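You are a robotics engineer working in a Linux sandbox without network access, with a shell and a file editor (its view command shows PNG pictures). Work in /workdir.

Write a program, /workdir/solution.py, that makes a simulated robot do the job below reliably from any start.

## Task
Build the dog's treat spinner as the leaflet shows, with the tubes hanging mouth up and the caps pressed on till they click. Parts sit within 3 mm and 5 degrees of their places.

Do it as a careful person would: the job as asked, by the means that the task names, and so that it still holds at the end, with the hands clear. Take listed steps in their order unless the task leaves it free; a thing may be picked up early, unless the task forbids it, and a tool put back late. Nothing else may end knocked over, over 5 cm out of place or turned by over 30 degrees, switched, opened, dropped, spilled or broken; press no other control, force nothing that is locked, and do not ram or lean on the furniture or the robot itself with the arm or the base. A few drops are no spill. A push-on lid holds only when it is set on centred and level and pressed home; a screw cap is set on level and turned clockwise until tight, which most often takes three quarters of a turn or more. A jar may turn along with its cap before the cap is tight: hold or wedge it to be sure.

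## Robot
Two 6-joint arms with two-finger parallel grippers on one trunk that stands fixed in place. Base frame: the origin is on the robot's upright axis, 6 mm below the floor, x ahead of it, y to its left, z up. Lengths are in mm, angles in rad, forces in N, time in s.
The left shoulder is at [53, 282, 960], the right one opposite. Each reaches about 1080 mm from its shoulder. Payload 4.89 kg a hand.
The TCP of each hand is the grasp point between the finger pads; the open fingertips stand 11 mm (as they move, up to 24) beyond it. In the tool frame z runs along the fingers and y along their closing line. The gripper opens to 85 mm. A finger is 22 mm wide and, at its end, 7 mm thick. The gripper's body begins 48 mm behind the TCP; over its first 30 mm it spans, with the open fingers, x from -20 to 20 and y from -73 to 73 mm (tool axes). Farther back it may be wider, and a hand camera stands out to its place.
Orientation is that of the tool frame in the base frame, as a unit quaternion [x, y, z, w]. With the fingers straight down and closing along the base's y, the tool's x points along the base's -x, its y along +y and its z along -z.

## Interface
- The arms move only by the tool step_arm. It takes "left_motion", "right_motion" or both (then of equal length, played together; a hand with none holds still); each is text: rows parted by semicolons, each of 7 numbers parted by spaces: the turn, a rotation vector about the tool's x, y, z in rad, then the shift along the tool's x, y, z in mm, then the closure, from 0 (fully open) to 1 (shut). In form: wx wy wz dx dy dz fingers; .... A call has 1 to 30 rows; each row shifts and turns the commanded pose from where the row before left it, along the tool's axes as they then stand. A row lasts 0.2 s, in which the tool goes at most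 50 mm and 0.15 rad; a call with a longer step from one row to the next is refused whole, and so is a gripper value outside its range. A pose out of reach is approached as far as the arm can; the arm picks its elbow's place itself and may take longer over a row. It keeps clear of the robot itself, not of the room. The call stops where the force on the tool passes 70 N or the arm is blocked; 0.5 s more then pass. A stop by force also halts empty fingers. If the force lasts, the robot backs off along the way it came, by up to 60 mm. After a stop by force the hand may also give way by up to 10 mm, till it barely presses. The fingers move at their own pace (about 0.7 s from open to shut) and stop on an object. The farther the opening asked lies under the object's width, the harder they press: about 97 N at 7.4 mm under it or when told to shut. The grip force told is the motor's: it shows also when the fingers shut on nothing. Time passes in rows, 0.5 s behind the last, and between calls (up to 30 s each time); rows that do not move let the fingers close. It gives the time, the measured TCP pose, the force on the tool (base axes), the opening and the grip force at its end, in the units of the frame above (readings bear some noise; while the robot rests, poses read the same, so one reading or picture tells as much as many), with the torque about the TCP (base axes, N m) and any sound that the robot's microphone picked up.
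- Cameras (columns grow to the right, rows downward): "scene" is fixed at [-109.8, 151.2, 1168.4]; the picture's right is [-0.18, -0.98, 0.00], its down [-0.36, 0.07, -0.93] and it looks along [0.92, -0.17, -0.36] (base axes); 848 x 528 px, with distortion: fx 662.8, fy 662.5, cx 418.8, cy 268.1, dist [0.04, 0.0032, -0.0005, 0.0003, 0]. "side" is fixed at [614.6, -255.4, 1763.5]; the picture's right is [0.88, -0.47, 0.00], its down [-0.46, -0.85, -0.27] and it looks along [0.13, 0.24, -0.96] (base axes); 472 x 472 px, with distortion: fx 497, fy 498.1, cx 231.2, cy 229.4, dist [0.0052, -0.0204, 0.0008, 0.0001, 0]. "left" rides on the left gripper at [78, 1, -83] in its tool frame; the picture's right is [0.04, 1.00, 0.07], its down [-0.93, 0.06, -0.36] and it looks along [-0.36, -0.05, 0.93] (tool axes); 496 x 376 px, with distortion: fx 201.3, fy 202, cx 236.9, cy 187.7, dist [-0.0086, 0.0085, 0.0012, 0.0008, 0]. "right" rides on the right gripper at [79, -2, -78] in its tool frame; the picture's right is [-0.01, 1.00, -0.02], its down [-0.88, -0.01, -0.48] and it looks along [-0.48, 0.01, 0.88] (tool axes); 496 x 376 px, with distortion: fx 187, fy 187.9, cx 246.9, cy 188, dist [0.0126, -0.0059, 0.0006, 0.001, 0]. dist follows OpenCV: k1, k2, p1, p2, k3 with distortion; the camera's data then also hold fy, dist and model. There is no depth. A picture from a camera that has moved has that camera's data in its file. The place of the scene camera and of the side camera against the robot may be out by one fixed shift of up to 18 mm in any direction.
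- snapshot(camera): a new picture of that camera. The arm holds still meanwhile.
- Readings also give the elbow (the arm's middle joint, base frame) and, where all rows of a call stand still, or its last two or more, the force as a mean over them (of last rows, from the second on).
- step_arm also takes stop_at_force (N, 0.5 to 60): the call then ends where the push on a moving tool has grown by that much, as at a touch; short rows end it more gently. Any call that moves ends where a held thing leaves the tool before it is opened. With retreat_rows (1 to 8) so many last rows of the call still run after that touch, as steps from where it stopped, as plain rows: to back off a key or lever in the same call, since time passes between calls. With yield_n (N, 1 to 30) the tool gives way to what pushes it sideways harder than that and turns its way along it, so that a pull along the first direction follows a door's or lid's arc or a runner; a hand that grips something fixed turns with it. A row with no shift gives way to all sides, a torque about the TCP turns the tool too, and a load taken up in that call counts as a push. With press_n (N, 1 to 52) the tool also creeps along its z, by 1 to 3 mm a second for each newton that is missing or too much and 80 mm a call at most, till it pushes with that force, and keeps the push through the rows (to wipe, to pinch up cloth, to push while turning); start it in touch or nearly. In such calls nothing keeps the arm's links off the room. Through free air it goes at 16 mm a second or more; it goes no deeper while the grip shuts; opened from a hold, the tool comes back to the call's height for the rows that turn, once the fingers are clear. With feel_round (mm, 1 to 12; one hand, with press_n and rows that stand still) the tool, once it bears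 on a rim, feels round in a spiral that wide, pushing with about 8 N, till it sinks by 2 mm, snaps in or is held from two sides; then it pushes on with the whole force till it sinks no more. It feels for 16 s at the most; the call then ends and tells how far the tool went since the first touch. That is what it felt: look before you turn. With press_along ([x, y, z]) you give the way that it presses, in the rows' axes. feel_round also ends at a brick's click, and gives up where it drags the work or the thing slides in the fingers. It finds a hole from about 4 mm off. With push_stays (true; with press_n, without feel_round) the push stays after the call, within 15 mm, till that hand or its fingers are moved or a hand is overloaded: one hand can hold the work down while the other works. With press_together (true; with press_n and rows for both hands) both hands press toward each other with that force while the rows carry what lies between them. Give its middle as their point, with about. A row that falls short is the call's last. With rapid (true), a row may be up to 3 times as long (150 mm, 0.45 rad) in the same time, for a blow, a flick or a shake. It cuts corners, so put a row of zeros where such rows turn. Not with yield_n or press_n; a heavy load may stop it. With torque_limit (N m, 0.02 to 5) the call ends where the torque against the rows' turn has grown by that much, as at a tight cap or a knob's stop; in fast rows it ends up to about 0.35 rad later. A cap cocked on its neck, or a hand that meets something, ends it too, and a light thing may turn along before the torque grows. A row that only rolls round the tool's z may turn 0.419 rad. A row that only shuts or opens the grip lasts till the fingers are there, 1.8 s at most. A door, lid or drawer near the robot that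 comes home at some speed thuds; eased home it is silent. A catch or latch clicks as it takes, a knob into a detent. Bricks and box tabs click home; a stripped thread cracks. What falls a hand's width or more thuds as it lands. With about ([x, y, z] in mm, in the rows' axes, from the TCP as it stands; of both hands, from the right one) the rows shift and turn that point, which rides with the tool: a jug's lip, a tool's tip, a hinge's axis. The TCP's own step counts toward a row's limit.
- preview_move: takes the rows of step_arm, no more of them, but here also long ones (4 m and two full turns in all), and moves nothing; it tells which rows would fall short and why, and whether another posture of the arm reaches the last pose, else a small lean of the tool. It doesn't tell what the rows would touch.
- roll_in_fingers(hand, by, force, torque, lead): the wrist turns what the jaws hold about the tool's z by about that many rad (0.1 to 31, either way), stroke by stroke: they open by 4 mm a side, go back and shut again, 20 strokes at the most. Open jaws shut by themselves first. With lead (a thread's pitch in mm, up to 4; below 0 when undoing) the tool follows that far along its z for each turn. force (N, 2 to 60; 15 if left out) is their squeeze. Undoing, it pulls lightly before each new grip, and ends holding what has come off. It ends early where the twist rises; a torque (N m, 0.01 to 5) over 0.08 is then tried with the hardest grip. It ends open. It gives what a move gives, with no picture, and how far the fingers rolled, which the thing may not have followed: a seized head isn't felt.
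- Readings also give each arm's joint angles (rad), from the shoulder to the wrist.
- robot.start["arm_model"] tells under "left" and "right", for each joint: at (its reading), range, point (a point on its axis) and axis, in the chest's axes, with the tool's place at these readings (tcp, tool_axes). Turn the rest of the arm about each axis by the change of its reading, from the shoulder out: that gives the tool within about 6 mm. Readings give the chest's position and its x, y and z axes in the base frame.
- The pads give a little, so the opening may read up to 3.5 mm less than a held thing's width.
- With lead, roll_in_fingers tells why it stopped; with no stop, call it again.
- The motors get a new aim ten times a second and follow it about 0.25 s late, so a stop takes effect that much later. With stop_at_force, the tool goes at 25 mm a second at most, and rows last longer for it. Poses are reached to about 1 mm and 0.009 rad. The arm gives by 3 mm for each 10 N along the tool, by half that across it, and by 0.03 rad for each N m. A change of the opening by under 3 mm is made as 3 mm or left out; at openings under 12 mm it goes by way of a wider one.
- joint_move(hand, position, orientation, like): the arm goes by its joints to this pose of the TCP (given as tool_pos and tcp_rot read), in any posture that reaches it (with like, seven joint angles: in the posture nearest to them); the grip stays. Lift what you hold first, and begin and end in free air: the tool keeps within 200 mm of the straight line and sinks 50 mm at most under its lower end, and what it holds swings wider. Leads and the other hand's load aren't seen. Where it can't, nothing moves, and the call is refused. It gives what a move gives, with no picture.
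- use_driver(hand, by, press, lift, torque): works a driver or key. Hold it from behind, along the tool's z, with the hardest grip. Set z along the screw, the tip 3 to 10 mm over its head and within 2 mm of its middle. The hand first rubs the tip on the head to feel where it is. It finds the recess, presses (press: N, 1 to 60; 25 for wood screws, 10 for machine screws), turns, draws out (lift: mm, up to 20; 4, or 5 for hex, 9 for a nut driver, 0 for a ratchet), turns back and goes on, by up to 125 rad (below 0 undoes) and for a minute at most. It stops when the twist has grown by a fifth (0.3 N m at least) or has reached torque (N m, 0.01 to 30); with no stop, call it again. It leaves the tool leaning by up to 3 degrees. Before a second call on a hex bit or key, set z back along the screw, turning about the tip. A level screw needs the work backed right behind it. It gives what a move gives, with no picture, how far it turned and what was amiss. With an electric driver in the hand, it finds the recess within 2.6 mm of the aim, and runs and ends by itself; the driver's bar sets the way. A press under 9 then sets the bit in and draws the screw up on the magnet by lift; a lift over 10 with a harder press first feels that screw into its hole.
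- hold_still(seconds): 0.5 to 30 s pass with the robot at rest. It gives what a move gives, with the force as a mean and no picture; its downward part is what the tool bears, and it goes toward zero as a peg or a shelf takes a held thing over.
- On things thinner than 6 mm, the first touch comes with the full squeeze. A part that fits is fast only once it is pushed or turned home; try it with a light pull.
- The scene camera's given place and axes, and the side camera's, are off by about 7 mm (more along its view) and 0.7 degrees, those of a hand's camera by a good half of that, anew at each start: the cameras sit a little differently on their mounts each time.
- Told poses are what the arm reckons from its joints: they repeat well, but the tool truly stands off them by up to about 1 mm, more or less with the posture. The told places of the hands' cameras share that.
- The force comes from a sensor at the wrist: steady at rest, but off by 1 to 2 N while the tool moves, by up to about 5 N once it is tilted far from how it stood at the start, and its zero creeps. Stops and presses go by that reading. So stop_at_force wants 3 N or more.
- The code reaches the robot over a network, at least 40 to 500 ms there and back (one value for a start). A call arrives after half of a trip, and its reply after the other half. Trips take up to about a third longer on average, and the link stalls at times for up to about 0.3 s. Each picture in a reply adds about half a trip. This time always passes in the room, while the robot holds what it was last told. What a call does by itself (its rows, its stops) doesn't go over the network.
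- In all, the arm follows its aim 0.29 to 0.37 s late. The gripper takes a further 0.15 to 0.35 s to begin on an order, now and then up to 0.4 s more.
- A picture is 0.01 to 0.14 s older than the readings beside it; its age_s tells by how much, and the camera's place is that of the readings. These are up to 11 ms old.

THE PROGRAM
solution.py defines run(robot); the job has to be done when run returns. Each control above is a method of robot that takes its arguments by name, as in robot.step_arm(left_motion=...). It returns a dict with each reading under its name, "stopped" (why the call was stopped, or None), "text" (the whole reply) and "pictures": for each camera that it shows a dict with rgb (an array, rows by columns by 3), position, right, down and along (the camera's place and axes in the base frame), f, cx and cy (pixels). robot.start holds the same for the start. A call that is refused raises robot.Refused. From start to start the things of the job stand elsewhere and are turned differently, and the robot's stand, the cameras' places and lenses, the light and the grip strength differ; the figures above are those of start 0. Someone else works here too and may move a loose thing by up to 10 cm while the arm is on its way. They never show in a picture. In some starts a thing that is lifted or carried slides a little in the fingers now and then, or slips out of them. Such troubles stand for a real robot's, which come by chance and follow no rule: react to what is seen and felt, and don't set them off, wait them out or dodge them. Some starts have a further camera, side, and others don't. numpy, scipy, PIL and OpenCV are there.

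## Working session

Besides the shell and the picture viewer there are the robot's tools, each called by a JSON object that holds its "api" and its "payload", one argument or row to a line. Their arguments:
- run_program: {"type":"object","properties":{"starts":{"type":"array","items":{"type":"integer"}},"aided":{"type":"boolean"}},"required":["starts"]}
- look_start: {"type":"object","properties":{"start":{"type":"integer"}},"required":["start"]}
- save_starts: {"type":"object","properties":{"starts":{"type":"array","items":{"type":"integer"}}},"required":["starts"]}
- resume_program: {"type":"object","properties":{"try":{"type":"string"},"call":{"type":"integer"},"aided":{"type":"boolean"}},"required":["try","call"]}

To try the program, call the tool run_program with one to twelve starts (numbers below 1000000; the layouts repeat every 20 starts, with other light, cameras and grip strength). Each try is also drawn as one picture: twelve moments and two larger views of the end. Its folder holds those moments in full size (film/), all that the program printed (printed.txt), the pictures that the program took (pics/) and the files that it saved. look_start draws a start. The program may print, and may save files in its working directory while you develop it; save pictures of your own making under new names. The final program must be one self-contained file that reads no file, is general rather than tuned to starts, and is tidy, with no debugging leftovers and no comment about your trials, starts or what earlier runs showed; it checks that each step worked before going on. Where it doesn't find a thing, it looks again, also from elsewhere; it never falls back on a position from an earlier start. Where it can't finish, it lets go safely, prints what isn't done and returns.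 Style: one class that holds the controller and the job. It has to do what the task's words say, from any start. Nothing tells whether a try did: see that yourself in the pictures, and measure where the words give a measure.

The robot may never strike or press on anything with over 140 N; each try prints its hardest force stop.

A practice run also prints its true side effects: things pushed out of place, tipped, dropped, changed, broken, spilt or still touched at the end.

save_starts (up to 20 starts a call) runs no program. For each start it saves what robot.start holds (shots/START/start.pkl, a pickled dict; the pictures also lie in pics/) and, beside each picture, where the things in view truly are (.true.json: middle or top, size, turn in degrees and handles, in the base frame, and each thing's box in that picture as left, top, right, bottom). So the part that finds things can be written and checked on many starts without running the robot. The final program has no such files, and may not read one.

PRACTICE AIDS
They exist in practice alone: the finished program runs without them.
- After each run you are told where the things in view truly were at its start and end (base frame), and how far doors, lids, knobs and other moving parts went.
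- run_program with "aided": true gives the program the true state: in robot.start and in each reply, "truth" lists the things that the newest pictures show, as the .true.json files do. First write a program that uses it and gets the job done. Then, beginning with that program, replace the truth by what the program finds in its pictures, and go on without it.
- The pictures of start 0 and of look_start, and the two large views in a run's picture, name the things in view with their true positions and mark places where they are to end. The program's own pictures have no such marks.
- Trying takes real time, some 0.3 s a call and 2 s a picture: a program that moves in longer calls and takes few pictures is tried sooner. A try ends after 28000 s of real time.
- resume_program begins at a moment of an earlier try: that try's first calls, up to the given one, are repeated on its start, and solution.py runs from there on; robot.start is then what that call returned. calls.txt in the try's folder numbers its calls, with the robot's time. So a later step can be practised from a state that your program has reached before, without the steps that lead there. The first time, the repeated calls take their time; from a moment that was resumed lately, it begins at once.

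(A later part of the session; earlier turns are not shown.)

```bash
cd /workdir/dev; cat c_ctl.py e_plan.py
```

```text
class Setback(Exception):
    """A step did not go as planned."""


class TreatSpinner:
    """The controller of both arms and the job that they do."""

    def __init__(self, robot):
        self.robot = robot
        self.readings = robot.start
        self.aim = {hand: self.tool(hand) for hand in HANDS}
        self.aim_known = {hand: False for hand in HANDS}
        self.closure = {hand: 0.0 for hand in HANDS}
        self.camera_mount = {hand: None for hand in HANDS}
        self.camera_fix = {hand: 0 * CAMERA_DOUBT for hand in HANDS}
        self.neutral = {hand: np.ones(3) for hand in HANDS}
        self.scale = 1.0
        self.table = 740.0
        self.table_end = -330.0
        self.leaflet = None
        self.base = None
        self.order = None
        self.loose = []
        self.clutter = []
        self.first_clutter = []
        self.fitted = []
        self.askew = {}
        self.trying = None
        self.failed = []
        self.held = None
        self.place = None
        self.clicked = set()

    # ------------------------------------------------------------------------ moving

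    def tool(self, hand):
        rotation = Rotation.from_quat(self.readings[f"{hand}_tcp_rot"]).as_matrix()
        return make_pose(self.readings[f"{hand}_tool_pos"], rotation)

    def opening(self, hand):
        return self.readings[f"{hand}_grip_width"]

    def force(self, hand):
        return np.array(self.readings[f"{hand}_contact_force"])

    def play(self, hand, poses, **options):
        """Leads the hand through poses, a row each, and tells why it stopped early, if it did."""
        for first in range(0, len(poses), 30):
            rows = []
            for pose in poses[first:first + 30]:
                step = inverse(self.aim[hand]) @ pose
                row = [*turn_vector(step[:3, :3]), *step[:3, 3], self.closure[hand]]
                rows.append(" ".join(f"{value:.6f}" for value in row))
                self.aim[hand] = pose
            try:
                self.readings = self.robot.step_arm(**{f"{hand}_motion": "; ".join(rows)}, **options)
            except self.robot.Refused as refusal:
                self.aim[hand], self.aim_known[hand] = self.tool(hand), False
                raise Setback(f"a move was refused: {refusal}") from refusal
            if any(word in str(self.readings.get("heard")) for word in ("snap", "click")):
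                self.clicked.add(self.place)
            if self.readings["stopped"]:
                break
        disturbed = bool(self.readings["stopped"]) or "press_n" in options
        miss = inverse(self.aim[hand]) @ self.tool(hand)
        share = 0.5 if self.aim_known[hand] and not disturbed and norm(miss[:3, 3]) < 2 else 1.0
        self.aim[hand] = self.aim[hand] @ make_pose(share * miss[:3, 3], turn(share * turn_vector(miss[:3, :3])))
        self.aim_known[hand] = not disturbed
        if self.held and self.opening(self.held.hand) < self.held.width - 7:
            kind, self.held = self.held.part.kind, None
            raise Setback(f"a {kind} slipped out of the fingers")
        return self.readings["stopped"]

    def glide(self, hand, goal, stride=45.0, **options):
        """Moves straight to a pose."""
        return self.play(hand, between(self.aim[hand], goal, stride), **options)

    def set_opening(self, hand, opening):
        """Asks for an opening; the fingers go there with the next move."""
        self.closure[hand] = float(np.clip(1 - opening / FULL_OPENING, 0, 1))

    def furniture(self, snug=False):
        """The table, the leaflet, the counter beyond the table's end and the stands in line with the leaflet.

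        These stands show their open backs; with snug, the room under their sheets counts as free.
        """
        frame = self.leaflet
        return [block(frame, (-410, -490, -90), (1600, 500, 0)),
                block(sheet_of(frame), (-214, -10, -150), (214, SHEET_HEIGHT + 4, 3)),
                block(frame, (-2200, -210, -700), (self.table_end - 3, 700, 345)),
                block(frame, (-2200, -160, 0), (-750, 700, 600)),
                block(sheet_of(frame @ HALF_TURN), (-1500, -10, -22), (-205, SHEET_HEIGHT + 14, 30)) if snug else
                block(frame @ make_pose(-100 * Y, turn(-8 * DEG * X)), (205, 0, 0), (1500, 200, 276))]

    def solids(self, parts, skip=None):
        return [body for part in parts if part is not skip for body in solids_of(part, self.scale)]

    def obstacles(self):
        """What a travelling hand keeps clear of, wherever things may have been moved on the table."""
        layer = block(self.leaflet, (-400, -480, 0), (1600, 0, FLIGHT_LEVEL - 12))
        return self.furniture() + self.clutter + [layer]

    def clearance(self, hand, poses, spheres, bodies, other_arm=True):
        """For each tool pose, the arm's least distance from the solids and the other arm."""
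        centres, radii = arm_spheres(hand, np.asarray(poses), spheres)
        least = np.full(len(centres), 60.0)
        low, high = centres.min((0, 1)), centres.max((0, 1))
        for body in bodies:
            middle = body.pose[:3, 3]
            if norm(middle - np.clip(middle, low, high)) < norm(body.half) + 120:
                least = np.minimum(least, (distance_to(body, centres) - radii).min(1))
        if not other_arm:
            return least
        outline = np.array([(0, 0, -20, 60), (0, 0, -90, 78), (88, 0, -98, 30), (0, 0, -170, 55), (0, 0, -245, 65)])
        other, other_radii = arm_spheres(OTHER[hand], self.tool(OTHER[hand])[None], outline)
        thick = radii > 10
        apart = norm(centres[:, thick, None] - other[0]) - radii[thick, None] - other_radii
        return np.minimum(least, apart.min((1, 2)) - 15)

    def load_spheres(self, hand):
        """The spheres of the hand as it is, or is about to be, with what it holds."""
        spheres = hand_spheres(self.opening(hand))
        if self.held and self.held.hand == hand:
            return np.vstack([spheres, part_spheres(self.held.part.kind, self.held.in_tool, self.scale)])
        asked = FULL_OPENING * (1 - self.closure[hand])
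        return spheres if abs(asked - self.opening(hand)) < 3 else np.vstack([spheres, hand_spheres(asked)])

    def route(self, hand, goal):
        """The rows of a free way to a pose: straight if possible, else up, across and down."""
        start, spheres, bodies = self.aim[hand], self.load_spheres(hand), self.obstacles()
        at_start, at_goal = self.clearance(hand, [start, goal], spheres, bodies)
        back = -self.leaflet[:3, 1]
        detours = sorted(product((0, 15, 35, 70, 110, 160, 220), (0, 50, 100, 170, 280)), key=sum)
        for margin, detour, long_way in product((11, 5), [None] + detours, (False, True)):
            if detour is None:
                legs = [(start, goal, long_way)]
            else:
                level = max(start[2, 3], goal[2, 3]) + detour[0]
                out, home = (shifted(pose, (level - pose[2, 3]) * Z + detour[1] * back) for pose in (start, goal))
                legs = [(start, out, False), (out, home, long_way), (home, goal, False)]
            legs = [leg for leg in legs if leg[2] or sum(pose_gap(*leg[:2])) > 1e-3] or legs[:1]
            way = np.array([start] + [pose for a, b, long in legs for pose in between(a, b, 20, long)])
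            arm = posture(hand, way)
            if arm.strain.max() > max(1.0, arm.strain[0], arm.strain[-1]) + 0.04 or \
                    np.abs(np.diff(arm.roll)).max() > 0.6:
                continue
            eased = np.minimum(at_start + 0.1 * norm(way[:, :3, 3] - start[:3, 3]),
                               at_goal + 0.1 * norm(way[:, :3, 3] - goal[:3, 3])) - 3
            if np.all(self.clearance(hand, way, spheres, bodies) >= np.minimum(margin, eased)):
                return [pose for a, b, long in legs for pose in between(a, b, 45, long) + [b]][:-1]
        raise Setback(f"no free way for the {hand} hand")

    def travel(self, hand, goal):
        """Goes to a pose through free air."""
        stopped = self.play(hand, self.route(hand, goal))
        distance, angle = pose_gap(self.tool(hand), goal)
        if stopped or distance > 8 or angle > 4 * DEG:
            raise Setback(f"the {hand} hand fell short by {distance:.0f} mm ({stopped})")

    def travel_to_best(self, hand, poses, costs, margin):
        """Goes to the cheapest of the poses that is in reach and has this much room."""
        poses = np.array(poses)
        strain = posture(hand, poses).strain
        ranked = [i for i in np.argsort(np.array(costs) + 0.3 * strain) if strain[i] < 0.9]
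        spheres, bodies, failures = self.load_spheres(hand), self.obstacles(), 0
        for first in range(0, len(ranked), 40):
            batch = poses[ranked[first:first + 40]]
            for pose in batch[self.clearance(hand, batch, spheres, bodies) >= margin][:2]:
                try:
                    return self.travel(hand, pose)
                except Setback:
                    failures += 1
                    if failures > 4:
                        raise
        raise Setback(f"no room for the {hand} hand")

    def park(self, hand):
        """Takes the hand out of the other's way."""
        spots = [np.array([x, SIDE[hand] * y, self.table + z])
                 for x, y, z in product((330, 400, 470), (250, 330, 400, 470), (340, 420))]
        if min(norm(self.tool(hand)[:3, 3] - spot) for spot in spots) > 6:
            costs = [norm(spot - (400, SIDE[hand] * 470, self.table + 340)) / 100 for spot in spots]
            self.travel_to_best(hand, [make_pose(spot, DOWN) for spot in spots], costs, 45)

    def face(self, hand, target, distance, twist=0.0, swing=(0, 0, 0)):
        """Points the hand's camera at a target, as near to the given distance and attitude as it can."""
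        poses, costs = [], []
        for more_twist, lean_x, lean_y in product(np.arange(-90, 91, 30) * DEG, np.arange(-30, 31, 15) * DEG,
                                                  np.arange(-45, 16, 15) * DEG):
            rotation = hand_rotation(twist + more_twist, np.add(swing, (lean_x, lean_y, 0)))
            for farther in (0, 35, 80, 140):
                poses.append(make_pose(target - rotation @ (CAMERA_PLACE + (distance + farther) * FREE_RAY), rotation))
                costs.append(0.5 * abs(more_twist) + np.hypot(lean_x, lean_y) + farther / 160)
        self.travel_to_best(hand, poses, costs, 15)

    # ------------------------------------------------------------------------ planning

    def lowest_point(self, hand, pose):
        spheres = self.load_spheres(hand)
        return (carry(pose, spheres[:, :3])[:, 2] - spheres[:, 3]).min()

    def above(self, hand, pose):
        """The pose at flight level from which the hand goes down to a pose; drawn back where that eases it."""
        spheres = self.load_spheres(hand)
        high = shifted(pose, max(self.table + FLIGHT_LEVEL - self.lowest_point(hand, pose), 35) * Z)
        backs = np.arange(0, 161, 10)
        poses = np.array([shifted(high, -back * self.leaflet[:3, 1]) for back in backs])
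        costs = backs / 100 + 6 * ramp(posture(hand, poses).strain, 0.9, 1.3)
        costs += 8 * ramp(self.clearance(hand, poses, spheres, self.furniture(), False), 22, -22)
        halfway = (poses + shifted(pose, 45 * Z)) / 2
        costs += 2 * ramp(self.clearance(hand, halfway, spheres, self.solids(self.loose + self.assembly()), False), 6, -14)
        return poses[costs.argmin()]

    def rate_poses(self, hand, poses, width, lift, skip=None, snug=False):
        """How awkward it is to grip or let go at tool poses, and to lift from them; inf where it can't be done.

        With snug, the fingers open less and the margins are cut to the bone.
        """
        lean = np.arccos(np.clip(-poses[:, 2, 2], -1, 1)) / DEG
        closed = hand_spheres(width)
        spheres = np.vstack([hand_spheres(width and width + 2 * FINGER_GAP[snug]), closed[closed[:, 3] < 4]])
        strain = np.maximum(posture(hand, poses).strain, posture(hand, shifted(poses, lift * Z)).strain)
        costs = 0.8 * strain ** 2 + 0.5 * (lean / 45) ** 2
        costs[(lean > 62 + 12 * snug) | (strain > 0.95 + 0.08 * snug)] = np.inf
        for pose in self.failed:
            askew = np.maximum(norm((poses - pose)[:, :3, 2]), norm(np.cross(poses[:, :3, 1], pose[:3, 1])))
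            costs += 3 * ramp(norm((poses - pose)[:, :3, 3]) / 50 + askew, 1.4, 0)
        table, *stands = self.furniture(snug)
        for bodies, least, ample, weight in (([table], 1.2 - snug, 2.2, 0.5), (stands, 5 - 3 * snug, 25, 0.5),
                                             (self.solids(self.assembly()), 1.5 - 1.5 * snug, 6, 0.5 + snug),
                                             (self.solids(self.loose, skip), 1 - 2 * snug, 6, 0.5),
                                             (self.clutter, -12, 8, 2.5)):
            rest = np.isfinite(costs)
            if rest.any():
                room = self.clearance(hand, poses[rest], spheres, bodies, other_arm=False)
                costs[rest] += np.where(room < least, np.inf, (weight + snug) * ramp(room, ample, least))
        return costs

    def rate_holds(self, hand, part, poses, grips, width, snug):
        """The same for grips on a part at poses; the open fingers must not catch on it as they come or go."""
        poses, grips = np.broadcast_arrays(poses, grips)
        costs = self.rate_poses(hand, poses @ grips, width, LIFT[part.kind], part, snug)
        rest = np.isfinite(costs)
        room, back = way_out(part.kind, self.scale, poses[rest], grips[rest], width + 2 * FINGER_GAP[snug])
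        costs[rest] += np.where(room < 1.5 - 2 * snug, np.inf, ramp(room, 3, 0) + back / 100)
        return costs

    def before(self, kind, pose, grip, opening):
        """The tool pose from which the open fingers slide on to a grip; often that of the grip itself."""
        _, back = way_out(kind, self.scale, pose[None], grip[None], opening)
        return pose @ grip @ make_pose(-back[0] * Z)

    def rate_grips(self, part, pose, chosen=True, snug=False):
        """For both hands and all grips, or the chosen ones, how awkward it is to hold a part at a pose."""
        grips = grips_of(part.kind, self.scale)
        costs = np.full((2, len(grips.poses)), np.inf)
        chosen = np.broadcast_to(chosen, costs.shape) & ((pose @ grips.poses)[:, 2, 2] < -0.4)
        for (row, hand), width in product(enumerate(HANDS), set(grips.widths)):
            some = chosen[row] & (grips.widths == width)
            if some.any():
                costs[row, some] = self.rate_holds(hand, part, pose, grips.poses[some], width, snug)
        return costs + grips.costs / 2

    def rate_mounting(self, part, place):
        """The same for a part in its place in the spinner, either way round; the camera should see under it."""
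        ratings = []
        for pose in (self.seat(*place), self.seat(*place) @ HALF_TURN):
            camera_rise = (pose @ grips_of(part.kind, self.scale).poses)[:, 2, 0]
            ratings.append(self.rate_grips(part, pose) + 1.2 * np.maximum(camera_rise, 0))
        return np.minimum(*ratings)

    def free_poses(self, part, faces):
        """For one free spot of the table after another, the handiest first, the poses of a part laid there."""
        spots = grid_over(self.leaflet, *HANDY, 20).reshape(-1, 3)
        bodies = self.solids(self.loose + [self.base], part) + self.clutter
        room = np.min([distance_to(body, spots + 9 * Z) for body in bodies], 0)
        room -= self.scale * {"post": 58, "tube": 50, "cap": 25}[part.kind]
        costs = norm(spots[:, :2] - (600, 0.4 * part.pose[1, 3])) - 4 * np.minimum(room, 35)
        costs[room < 8] = np.inf
        while np.isfinite(costs.min()):
            spot = spots[costs.argmin()]
            costs[norm(spots - spot) < 75] = np.inf
            yield np.array([resting_pose(part.kind, face, spot, yaw * DEG, self.scale)
                            for face in faces for yaw in range(0, 360, 20)])

    def plan(self, parts, place, snug):
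        """The best way to bring one of the parts to a place: straight, or by way of a layover on the table."""
        def choose(costs, layover=None):
            grips, (row, index) = grips_of(part.kind, self.scale), np.unravel_index(costs.argmin(), costs.shape)
            return Record(part=part, hand=HANDS[row], grip=grips.poses[index], width=grips.widths[index], snug=snug,
                          cost=costs.min(), layover=layover) if costs.min() < best.cost else best

        best = Record(cost=np.inf)
        ratings = [(part, self.rate_grips(part, part.pose, snug=snug), self.rate_mounting(part, place))
                   for part in parts]
        for part, taking, mounting in ratings:
            best = choose(taking + mounting)
        for part, taking, mounting in sorted(ratings, key=lambda rating: rating[1].min()):
            up = part.pose[2, :3]
            faces = [face for face in FACES[part.kind]
                     if face @ up > -0.5 and (not face[2] if part.kind == "post" else face[2] > up[2] - 0.7)]
            for number, poses in enumerate(self.free_poses(part, faces)):
                if best.cost <= taking.min() + mounting.min() + 2 or (number > 1 and best.cost < 10 * number - 10):
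                    break
                for pose in poses:
                    there = self.rate_grips(part, pose, np.isfinite(taking))
                    if np.isfinite(there).any():
                        onward = (self.rate_grips(part, pose, np.isfinite(mounting)) + mounting).min()
                        best = choose(taking + there + min(onward, 12 - 5 * pose[2, 2] + pose[0, 2]) + 1, pose)
        return best if np.isfinite(best.cost) else None

    def plan_push(self, part):
        """A way to push a part that can't be gripped into the open: the hand, its first pose and its shift."""
        spheres = part_spheres(part.kind, part.pose, self.scale)
        bodies = self.solids(self.loose + self.assembly(), part) + self.clutter + self.furniture(True)[1:]
        handy, lengths, pushes = block(self.leaflet, (*HANDY[0], 0), (*HANDY[1], 200)), np.arange(0, 201, 10), []
        for way in (turn(angle * DEG * Z) @ X for angle in range(0, 360, 6)):
            points = spheres[:, :3] + lengths[:, None, None] * way
            room = np.min([distance_to(body, points) - spheres[:, 3] for body in bodies], (0, 2))
            squeeze = np.maximum.accumulate(np.maximum(min(room[0], 0) - room, 0))
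            middles = points.mean(1)
            astray = np.maximum(distance_to(handy, middles), 0) + np.maximum(middles[:, 0] - 820, 0)
            costs = 4 * squeeze + astray / 2 + lengths / 8 - np.minimum(room, 25)
            costs[(lengths < 40) | (astray > astray[0] + 3) | (squeeze > 25)] = np.inf
            if np.isfinite(costs.min()):
                pushes.append((costs.min(), lengths[costs.argmin()], way))
        rotations = np.array([hand_rotation(twist * DEG, (x * DEG, y * DEG, 0)) for twist, x, y
                              in product(range(0, 360, 20), range(-40, 41, 20), range(-54, 37, 18))])
        drop = np.abs(rotations[:, 2, :2]) @ (11, 7)
        for _, length, way in sorted(pushes, key=lambda push: push[0]):
            line = part.pose[:3, 3] - np.arange(90)[:, None] * way
            behind = line[np.min([distance_to(body, line) for body in solids_of(part, self.scale)], 0) > 16][0]
            behind[2] = max(self.table + 4, part.pose[2, 3] - 12)
            poses = np.array([make_pose(behind + rise * Z - fingertip(0) * rotation[:, 2], rotation)
                              for rotation, rise in zip(rotations, drop)])
            costs = np.array([sum(self.rate_poses(hand, shifted(poses, t * length * way), 0, 45, part if t else None, True)
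                                  for t in (0, 0.25, 0.5, 0.75, 1)) for hand in HANDS])
            costs -= 3 * np.abs(rotations[:, :, 1] @ way)
            if np.isfinite(costs.min()):
                row, index = np.unravel_index(costs.argmin(), costs.shape)
                return HANDS[row], poses[index], (length + 8) * way
        raise Setback(f"a {part.kind} lies where no hand gets at it")
```

```bash
cd /workdir/dev; cat d_see.py
```

```text
    # ------------------------------------------------------------------------ seeing

    def look(self, hand):
        """A new picture from a hand's camera."""
        return self.prepare(hand, self.robot.snapshot(camera=hand)["pictures"][hand])

    def prepare(self, hand, picture):
        view = make_view(hand, picture)
        correct_view(view, self.camera_fix[hand])
        if self.camera_mount[hand] is None:
            self.camera_mount[hand] = inverse(self.tool(hand)) @ view.told
        view.tool = view.told @ inverse(self.camera_mount[hand])
        arms = [arm_spheres(name, self.tool(name)[None], self.load_spheres(name)) for name in HANDS]
        centres, radii = np.vstack([arm[0][0] for arm in arms]), np.hstack([arm[1] for arm in arms])
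        apart = norm(centres - view.told[:3, 3]) > radii + 38
        view.robot = centres[apart], radii[apart]
        mask_robot(view)
        neutral = neutral_colour(view, None if self.leaflet is None else self.work_area(0, 15).reshape(-1, 3))
        if neutral is not None:
            self.neutral[hand] = neutral
        find_colours(view, self.neutral[hand])
        return view

    def work_area(self, height, step):
        """A grid at a height over the part of the table that the arms reach."""
        return grid_over(shifted(self.leaflet, height * Z), (-400, -485), (760, 30), step)

    def seat(self, kind, index):
        """The pose of a part in the finished spinner, counted from the left."""
        top = SIZE["base"][2] / 2 - SOCKET[2] + SIZE["post"][2]
        height = {"post": top - SIZE["post"][2] / 2, "tube": top - SLOT_DEPTH + PIN_RADIUS - PIN_HEIGHT,
                  "cap": top - CAP_OVERLAP + SIZE["cap"][2] / 2}[kind]
        along = (index - (1 if kind == "tube" else 1.5)) * PITCH
        return self.base.pose @ make_pose(self.scale * np.array([along, 0, height]))

    def seated(self, kind, index):
        return make_part(kind, self.seat(kind, index), self.order[index] if kind == "tube" else None)

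    def assembly(self, without=None):
        return [self.base] + [self.seated(*place) for place in self.fitted if place != without]

    def find_base(self, views):
        """The empty base, roughly, wherever it lies ahead of the robot."""
        grid = grid_over(make_pose((self.table + SIZE["base"][2]) * Z), (300, -700), (1300, 700), 5)
        fill = filled(views, "wood", grid)
        fits = [fit_edges(views, [make_part("base", shifted(pose, -SIZE["base"] * Z / 2))], scale,
                          (9, 9, 8), (0, 0, 2), grow=0.03, fixes=self.camera_fix)
                for scale in (0.96, 1.04) for pose in find_rectangles(fill, grid, SIZE["base"][:2] * scale, 3, 0.2)]
        best = max(fits, key=lambda fit: fit.support, default=None)
        return best if best and best.support > 0.4 else None

    def find_leaflet(self, views):
        """The leaflet, which stands somewhere behind the base and faces the robot."""
        foot = np.array([*self.base.pose[:2, 3], self.table])
        frames = [make_pose(foot, turn(yaw * DEG * Z)) for yaw in range(-150, -29, 6)]
        poses = [make_pose(spot, frame[:3, :3]) for frame in frames
                 for spot in grid_over(frame, (-400, 120), (200, 440), 12).reshape(-1, 3)]
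        scores = match_leaflet(views, poses, 22)
        leaflet, match = max((refine_leaflet(views, poses[i], 4) for i in np.argsort(-scores)[:3]),
                             key=lambda found: found[1])
        return leaflet if match > 0.5 else None

    def survey(self):
        """Finds the base and the leaflet from high above the table."""
        for x, y, lean in ((610, 0, 20), (520, 0, 12), (680, -110, 25), (680, 90, 25)):
            for hand in sorted(HANDS, key=lambda name: SIDE[name] * (self.aim[name][1, 3] - y)):
                high = shifted(self.aim[hand], max(1075 - self.aim[hand][2, 3], 0) * Z)
                goal = make_pose((x, y + 170 * SIDE[hand], 1075), hand_rotation(0, -lean * DEG * Y))
                self.play(hand, between(self.aim[hand], high) + between(high, goal))
            views = [self.look(hand) for hand in HANDS]
            found = self.find_base(views)
            if found:
                self.take_base(found)
                self.leaflet = self.find_leaflet(views)
                if self.leaflet is not None:
                    return
        raise Setback("the base and the leaflet were not found")

    def take_base(self, fit):
        self.base, self.scale = make_part("base", fit.pose), fit.scale
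        self.table = fit.pose[2, 3] - SIZE["base"][2] * fit.scale / 2

    def circle(self, hand, target, count):
        """Pictures of a spot from several sides."""
        side, views = SIDE[hand], []
        self.park(OTHER[hand])
        for distance, twist, swing in ((290, 0, (0, -35)), (290, 0, (-35, 0)), (240, 0, (0, 0)), (230, -90, (-40, 0)),
                                       (240, -75, (0, -10)), (240, 80, (0, -10)))[:count]:
            self.face(hand, target + 16 * Z, distance, side * twist * DEG,
                      DEG * np.array([side * swing[0], swing[1], 0]))
            views.append(self.look(hand))
        return views

    def calibrate(self):
        """Measures the base, the kit's scale and the cameras' mounts, and reads the leaflet."""
        self.survey()
        close, wide = [], []
        for hand in HANDS:
            close += self.circle(hand, self.base.pose[:3, 3], 6)
            wide += self.look_over_table(hand, 0)
        views = close + wide
        for shift in (8, 4, 2):
            fit = fit_edges(views, [self.base], self.scale, [shift] * 3, (0, 0, 1), grow=0.02, fixes=self.camera_fix)
            self.take_base(fit)
            self.camera_fix = fit.fixes
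            for view in views:
                correct_view(view, fit.fixes[view.camera])
                mask_robot(view)
        if fit.support < 0.5 or sorted(fit.supports[:len(close)])[1] < 0.35:
            self.camera_fix = {hand: 0 * CAMERA_DOUBT for hand in HANDS}
            raise Setback("the pictures of the base disagree")
        self.leaflet[2, 3] = self.table
        for _ in range(2):
            self.leaflet, _ = refine_leaflet(close, self.leaflet, 0)
        if self.base.pose[:3, 0] @ self.leaflet[:3, 0] < 0:
            self.base.pose = self.base.pose @ HALF_TURN
        orders = [order for order in (read_order(view, self.leaflet) for view in views) if order]
        if len(orders) < 2:
            raise Setback("the leaflet could not be read")
        self.order = max(orders, key=orders.count)
        self.table_end = self.find_table_end(wide)
        self.take_stock(wide)
        self.first_clutter = self.clutter

    def track_base(self, views):
        """Brings the base's pose up to date if it has hardly moved; tells whether that is so."""
        fit = fit_edges(views, self.assembly(), self.scale, (2, 2, 0), (0, 0, 0.5), self.solids(self.loose))
        note("   base", np.round((inverse(self.base.pose) @ fit.pose)[:2, 3], 1), round(pose_gap(fit.pose, self.base.pose)[1] / DEG, 1), round(fit.support, 2), round(fit.count))
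        if fit.support > 0.45 and fit.count > 25:
            self.base.pose = fit.pose
        return self.base.pose is fit.pose

    def locate_base(self, views):
        """Finds the base again, with all that is mounted on it, wherever it was pushed; tells whether it did."""
        top = self.base.pose @ make_pose(SIZE["base"] * self.scale * Z / 2)
        grid, fits = grid_over(top, (-330, -260), (330, 260), 4), []
        for pose in [top] + find_rectangles(filled(views, "any", grid), grid, SIZE["base"][:2] * self.scale, 3, 0.1):
            move = (pose if pose[:3, 0] @ top[:3, 0] > 0 else pose @ HALF_TURN) @ inverse(top)
            parts = [make_part(part.kind, move @ part.pose, part.colour) for part in self.assembly()]
            fits.append(fit_edges(views, parts, self.scale, (8, 8, 0), (0, 0, 3), self.solids(self.loose)))
        fit = max(fits, key=lambda found: found.support)
        note("   BASE", np.round((inverse(self.base.pose) @ fit.pose)[:2, 3], 1), round(pose_gap(fit.pose, self.base.pose)[1] / DEG, 1), round(fit.support, 2), round(fit.count))
        if fit.support > 0.36:
            self.base.pose = fit.pose
        return self.base.pose is fit.pose

    def locate(self, part, view, gripped=False):
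        """Brings a loose part's pose up to date; tells whether it lies the way round that was thought."""
        def fitted(pose, yaw):
            return fit_edges([view], [make_part(part.kind, pose, part.colour)], self.scale, (2, 2, 0), (0, 0, yaw),
                             self.solids(self.loose + self.assembly(), part), masked=not gripped)

        fit, sight = fitted(part.pose, 2.5), carry(inverse(part.pose), view.pose[:3, 3])
        if fit.count < 12:
            return True
        changes = [FLIP] if part.kind != "cap" or abs(sight[2]) > 0.45 * norm(sight) else []
        changes += [make_pose(0, turn(spin * DEG * Z)) for spin in range(12, 180, 12) if part.kind == "tube"]
        best = max([fit] + [fitted(part.pose @ change, 4) for change in changes if not gripped],
                   key=lambda found: found.evidence + (found is fit) * (2 if part.kind == "cap" else 6))
        note("   locate", np.round((fit.pose - part.pose)[:2, 3], 1), round(pose_gap(best.pose, part.pose)[1] / DEG, 1), round(best.support, 2), round(fit.count), "other", round(best.evidence - fit.evidence, 1), part.kind, gripped)
        if best.support < (0.5 if gripped else 0.7) * SURE[part.kind] or pose_gap(best.pose, part.pose)[0] > 6:
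            raise Setback(f"a {part.kind} is no longer where it was")
        part.pose = best.pose
        return best is fit

    def fit_held(self, view, in_tool, doubt):
        """Fits the held part, starting from a pose in the tool frame; it can slide and pivot between the pads."""
        part, closing = make_part(self.held.part.kind, view.tool @ in_tool, self.held.part.colour), view.tool[:3, 1]
        axes = np.array([np.cross(closing, part.pose[:3, 2]), closing, part.pose[:3, 2]]).T
        tilt = (0.4, doubt, 2 if part.kind == "tube" else 0.3)
        fit = fit_edges([view], [part], self.scale, (doubt, 0.5, doubt), tilt, self.solids(self.assembly()), axes, False)
        return Record(in_tool=inverse(view.tool) @ fit.pose, support=fit.support)

    def locate_held(self, view):
        """Brings the held part's pose in the fingers up to date, if it looks different than before."""
        held = self.held
        seen = self.fit_held(view, held.seen.in_tool, 1.5)
        if seen.support < 0.85 * held.seen.support:
            pads = make_pose((fingertip(held.width) - 7) * Z)
            pivots = [pads @ make_pose(0, turn(angle * DEG * Y)) @ inverse(pads) for angle in range(-60, 61, 5)]
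            far = max((self.fit_held(view, pivot @ held.seen.in_tool, 4) for pivot in pivots),
                      key=lambda fit: fit.support)
            if far.support > seen.support + 0.12:
                seen = self.fit_held(view, far.in_tool, 3)
        slide = seen.in_tool @ inverse(held.seen.in_tool)
        ends = carry(held.in_tool, np.outer((-0.5, 0.5), SIZE[held.part.kind] * Z))
        note("   held", np.round(carry(slide, ends) - ends, 1).tolist(), np.round(turn_vector(slide[:3, :3]) / DEG, 1), round(seen.support, 2), round(held.seen.support, 2))
        if norm(carry(slide, ends) - ends).max() > 1.8 and seen.support > 0.25:
            held.in_tool, held.seen = slide @ held.in_tool, seen

    def find_mounted(self, place, views):
        """The part as it sits in its place in the spinner, or None if the views show that it isn't there."""
        part = self.seated(*place)
        fit = fit_edges(views, [part], self.scale, (1, 1, 2), (1.5, 1.5, 1.5), self.solids(self.assembly(place)))
        distance, angle = pose_gap(fit.pose, part.pose)
        note("   seated", place, np.round((inverse(part.pose) @ fit.pose)[:3, 3], 1), round(angle / DEG, 1), round(fit.support, 2), round(fit.count))
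        if fit.count < 20:
            return part
        there = fit.support > 0.7 * SURE[part.kind] and distance < 6 and angle < 8 * DEG
        return make_part(part.kind, fit.pose, part.colour) if there else None

    def inspect(self):
        """Looks at the spinner from several sides, for parts that are gone from their places or sit askew."""
        views = self.circle(nearer_hand(self.base.pose[:3, 3]), self.base.pose[:3, 3] + 30 * Z, 4)
        if not self.locate_base(views):
            raise Setback("the base is not to be seen")
        found = {place: self.find_mounted(place, views) for place in self.fitted}
        bearing = [("post", index) for index in range(4)
                   if any(map(found.get, (("tube", index - 1), ("tube", index), ("cap", index))))]
        self.fitted = [place for place in self.fitted if found[place] or place in bearing]
        self.askew = {place: found[place] for place in self.fitted if place[0] != "post"
                      and np.greater(pose_gap(found[place].pose, self.seat(*place)), TOLERANCE).any()}
        return views

    def look_over_table(self, hand, aside):
        """Pictures of the hand's half of the table."""
        views = []
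        self.park(OTHER[hand])
        for u, v in {"left": ((-260, -250), (-130, -400), (90, -320)),
                     "right": ((610, -380), (460, -240), (310, -400))}[hand]:
            self.face(hand, carry(self.leaflet, (u + aside, v + aside, 0)), 340)
            views.append(self.look(hand))
        return views

    def find_table_end(self, views):
        """How far along the leaflet the table's left end lies."""
        strip, steps = grid_over(self.leaflet, (-450, -440), (-290, -240), 2), 0
        for view in views:
            pixels = project(view, strip)
            seen = ndimage.minimum_filter(sample(view.free, pixels), 5) > 0.9
            steps += (np.minimum(norm(np.gradient(sample(view.vivid, pixels), axis=1)), 0.15) * seen).sum(0)
        return -450 + 2 * ndimage.uniform_filter1d(steps, 3).argmax()

    def find_resting(self, views, kind, colour, count):
        """Up to so many parts of a kind that rest on the table, on whichever flat face."""
        known, found = self.loose + self.assembly(), []
        blockers = self.solids(known) + self.furniture()[1:2]
        free = np.all([distance_to(body, self.work_area(12, 3)) > 2 for body in blockers], 0)
        for face in {"post": (X, Y, Z, -Z), "tube": (Z, -Z), "cap": (Z, X, Y, -Z)}[kind]:
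            size = np.abs(resting_pose(kind, face, 0, 0, 1)[:3, :3] @ SIZE[kind]) * self.scale
            grid = self.work_area(size[2] - 3, 3)
            fill = filled(views, colour, grid) * free
            for top in find_rectangles(fill, grid, size[:2], count + 6, 0.2):
                spot, heading = np.array([*top[:2, 3], self.table]), np.arctan2(top[1, 0], top[0, 0])
                for yaw in range(0, 180, 20) if kind == "tube" else (0,) if face[2] else (0, 180):
                    pose = resting_pose(kind, face, spot, heading + yaw * DEG, self.scale)
                    found.append(fit_edges(nearest_views(views, pose[:3, 3], 4), [make_part(kind, pose, colour)],
                                           self.scale, (3, 3, 0), (0, 0, 6), blockers))
                    if found[-1].support < 0.5 * SURE[kind]:
                        break
        parts, scores = [], []
        for fit in sorted(found, key=lambda fit: -fit.evidence):
            apart = all(distance_to(body, fit.pose[:3, 3]) > 6 for body in self.solids(parts))
            if apart and fit.support > SURE[kind] and fit.count > 30:
                parts.append(make_part(kind, fit.pose, colour))
                scores.append(fit.support - 0.5 * spill(views, parts[-1], known, self.scale))
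        return [parts[i] for i in np.argsort(scores)[::-1][:count] if scores[i] > SURE[kind]]

    def find_spots(self, views, kind, colour):
        """The likeliest spots for a part that has gone astray, low over the table or anywhere on the spinner."""
        known = self.loose + self.assembly()
        grid = self.work_area(0, 5) + np.arange(9, 150, 7)[:, None, None, None] * Z
        over_base = distance_to(solid(self.base.pose, SIZE["base"] / 2 + (20, 20, 150)), grid) < 0
        possible = (over_base | (grid[..., 2] < self.table + 40)) & (distance_to(self.furniture()[1], grid) > 8)
        for body in self.solids(known):
            possible &= distance_to(body, grid) > 2
        votes = possible * vote(views, [unexplained(view, colour, known, self.scale) for view in views], grid) ** 3
        width = {"post": 2.2, "tube": 3.0, "cap": 1.5}[kind]
        votes = ndimage.gaussian_filter(votes, (0.7, width, width))
        for body in self.first_clutter:
            votes[distance_to(body, grid) < 12] *= 0.3
        spots = []
        while len(spots) < 4 and votes.max() > 0.04:
            spots.append(grid[np.unravel_index(votes.argmax(), votes.shape)])
            note("   spot", spots[-1].round(), round(votes.max(), 2))
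            votes[norm(grid - spots[-1]) < 55] = 0
        return spots

    def find_fallen(self, views, kind, colour, spot):
        """The best fit of a part near a spot, in whatever attitude."""
        known, random = self.loose + self.assembly(), np.random.default_rng(0)
        maps, blockers = [unexplained(view, colour, known, self.scale) for view in views], self.solids(known)
        spheres = part_spheres(kind, np.eye(4), self.scale)
        inside = np.vstack([spheres[:, :3] + 0.7 * spheres[:, 3:] * way for way in (X, -X, Y, -Y, Z, -Z)])

        def fitted(pose, shift, tilt):
            return fit_edges(views, [make_part(kind, pose, colour)], self.scale, [shift] * 3, [tilt] * 3, blockers)

        poses = np.tile(make_pose(spot), (30, 1, 1))
        for width in (4, 2, 1, 0.5):
            tries = np.repeat(poses[:, None], 60, 1)
            tries[..., :3, 3] += random.normal(size=(30, 60, 3)) * 3 * width
            turns = Rotation.from_rotvec(random.normal(size=(1800, 3)) * 0.2 * width ** 1.5).as_matrix()
            tries[..., :3, :3] = turns.reshape(30, 60, 3, 3) @ tries[..., :3, :3]
            points = inside @ tries[..., :3, :3].swapaxes(-1, -2) + tries[..., None, :3, 3]
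            scores = (vote(views, maps, points) ** 2 * (points[..., 2] > self.table)).mean(-1)
            poses = tries[np.arange(30), scores.argmax(1)]
        fits = [fitted(pose, 5, 10) for pose in poses]
        for count in (3, 1):
            fits = sorted(fits, key=lambda fit: -fit.evidence)[:count]
            fits += [fitted(fit.pose @ make_pose(0, turn(flip * X) @ turn(spin * DEG * Z)), 3, 7) for fit in fits
                     for flip in (0, np.pi) for spin in range(0, 180, 30)]
        return fitted(max(fits, key=lambda fit: fit.evidence).pose, 2, 4)

    def find_clutter(self, views):
        """Boxes round the stands' props and the things on the table that are no part of the kit."""
        floor, known = grid_over(self.leaflet, (-370, -450), (700, -115), 4), self.solids(self.loose + self.assembly())
        levels = floor + np.arange(10, 100, 15)[:, None, None, None] * Z
        seen, bare = False, False
        for view in views:
            pixels = project(view, levels)
            free = sample(view.free, pixels) > 0.9
            hidden = np.any([hides(body, view.pose[:3, 3], floor.reshape(-1, 3), 7) for body in known], 0)
            seen |= free[0] & ~hidden.reshape(floor.shape[:2])
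            bare |= free & (sample(view.maps["bare"], pixels) > 0.5)
        heights = 15 * np.cumprod(seen & ~bare, 0).sum(0)
        labels, count = ndimage.label(ndimage.binary_opening(heights > 0, np.ones((3, 3))))
        boxes = [block(self.leaflet @ make_pose((u, -95, 0), turn(-14 * DEG * X)), (-2, 0, 0), (2, 170, 220))
                 for u in PROPS]
        for cells in (labels == label for label in range(1, count + 1)):
            (x, y), size, angle = cv2.minAreaRect(floor[cells][:, :2].astype(np.float32))
            if cells.sum() > 25 and max(size) < 140 and not cells[:, 0].any():
                boxes.append(solid(make_pose((x, y, self.table), turn(angle * DEG * Z)),
                                   (size[0] / 2 + 2, size[1] / 2 + 2, np.percentile(heights[cells], 75) + 10)))
        return boxes

    def missing(self, kind, colour):
        """How many parts of a kind are neither mounted nor known to lie somewhere."""
        known = [part for part in self.loose + self.assembly() if (part.kind, part.colour) == (kind, colour)]
        return (1 if kind == "tube" else 4) - len(known)

    def take_stock(self, views):
        """Finds the loose parts and all else on the table."""
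        self.loose = []
        for kind, colour in KIT:
            if self.missing(kind, colour):
                self.loose += self.find_resting(views, kind, colour, self.missing(kind, colour))
        self.clutter = self.find_clutter(views)

    def search(self, views, kind, colour):
        """Takes a close look at the spots where a missing part may be; tells whether it was found."""
        seats = {place: self.seat(*place) for place in self.places()
                 if place not in self.fitted and self.seated(*place).colour == colour}
        for spot in self.find_spots(views, kind, colour):
            close = self.circle(nearer_hand(spot), spot, 3)
            fit = self.find_fallen(close + nearest_views(views, spot, 1), kind, colour, spot)
            part = make_part(kind, fit.pose, colour)
            score = fit.support - 0.5 * spill(close, part, self.loose + self.assembly(), self.scale)
            note("   fallen", fit.pose[:3, 3].round(), fit.pose[2, :3].round(2), round(fit.support, 2), round(score, 2), round(fit.count))
            if score > SURE[kind] + 0.04 and fit.count > 60:
                home = [place for place, seat in seats.items()
                        if pose_gap(fit.pose, seat)[0] < 5 and fit.pose[2, 2] > np.cos(7 * DEG)]
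                self.fitted += home
                self.loose += [] if home else [part]
                return True
        return False

    def scan(self, aside):
        """Finds the spinner and all that is on the table anew."""
        views = [view for hand in HANDS for view in self.look_over_table(hand, aside)]
        self.loose = []
        self.locate_base(nearest_views(views, self.base.pose[:3, 3], 3) or views)
        close = self.inspect()
        self.take_stock(views)
        for kind, colour in KIT:
            while self.missing(kind, colour) and self.search(views + close, kind, colour):
                self.clutter = self.find_clutter(views)
```

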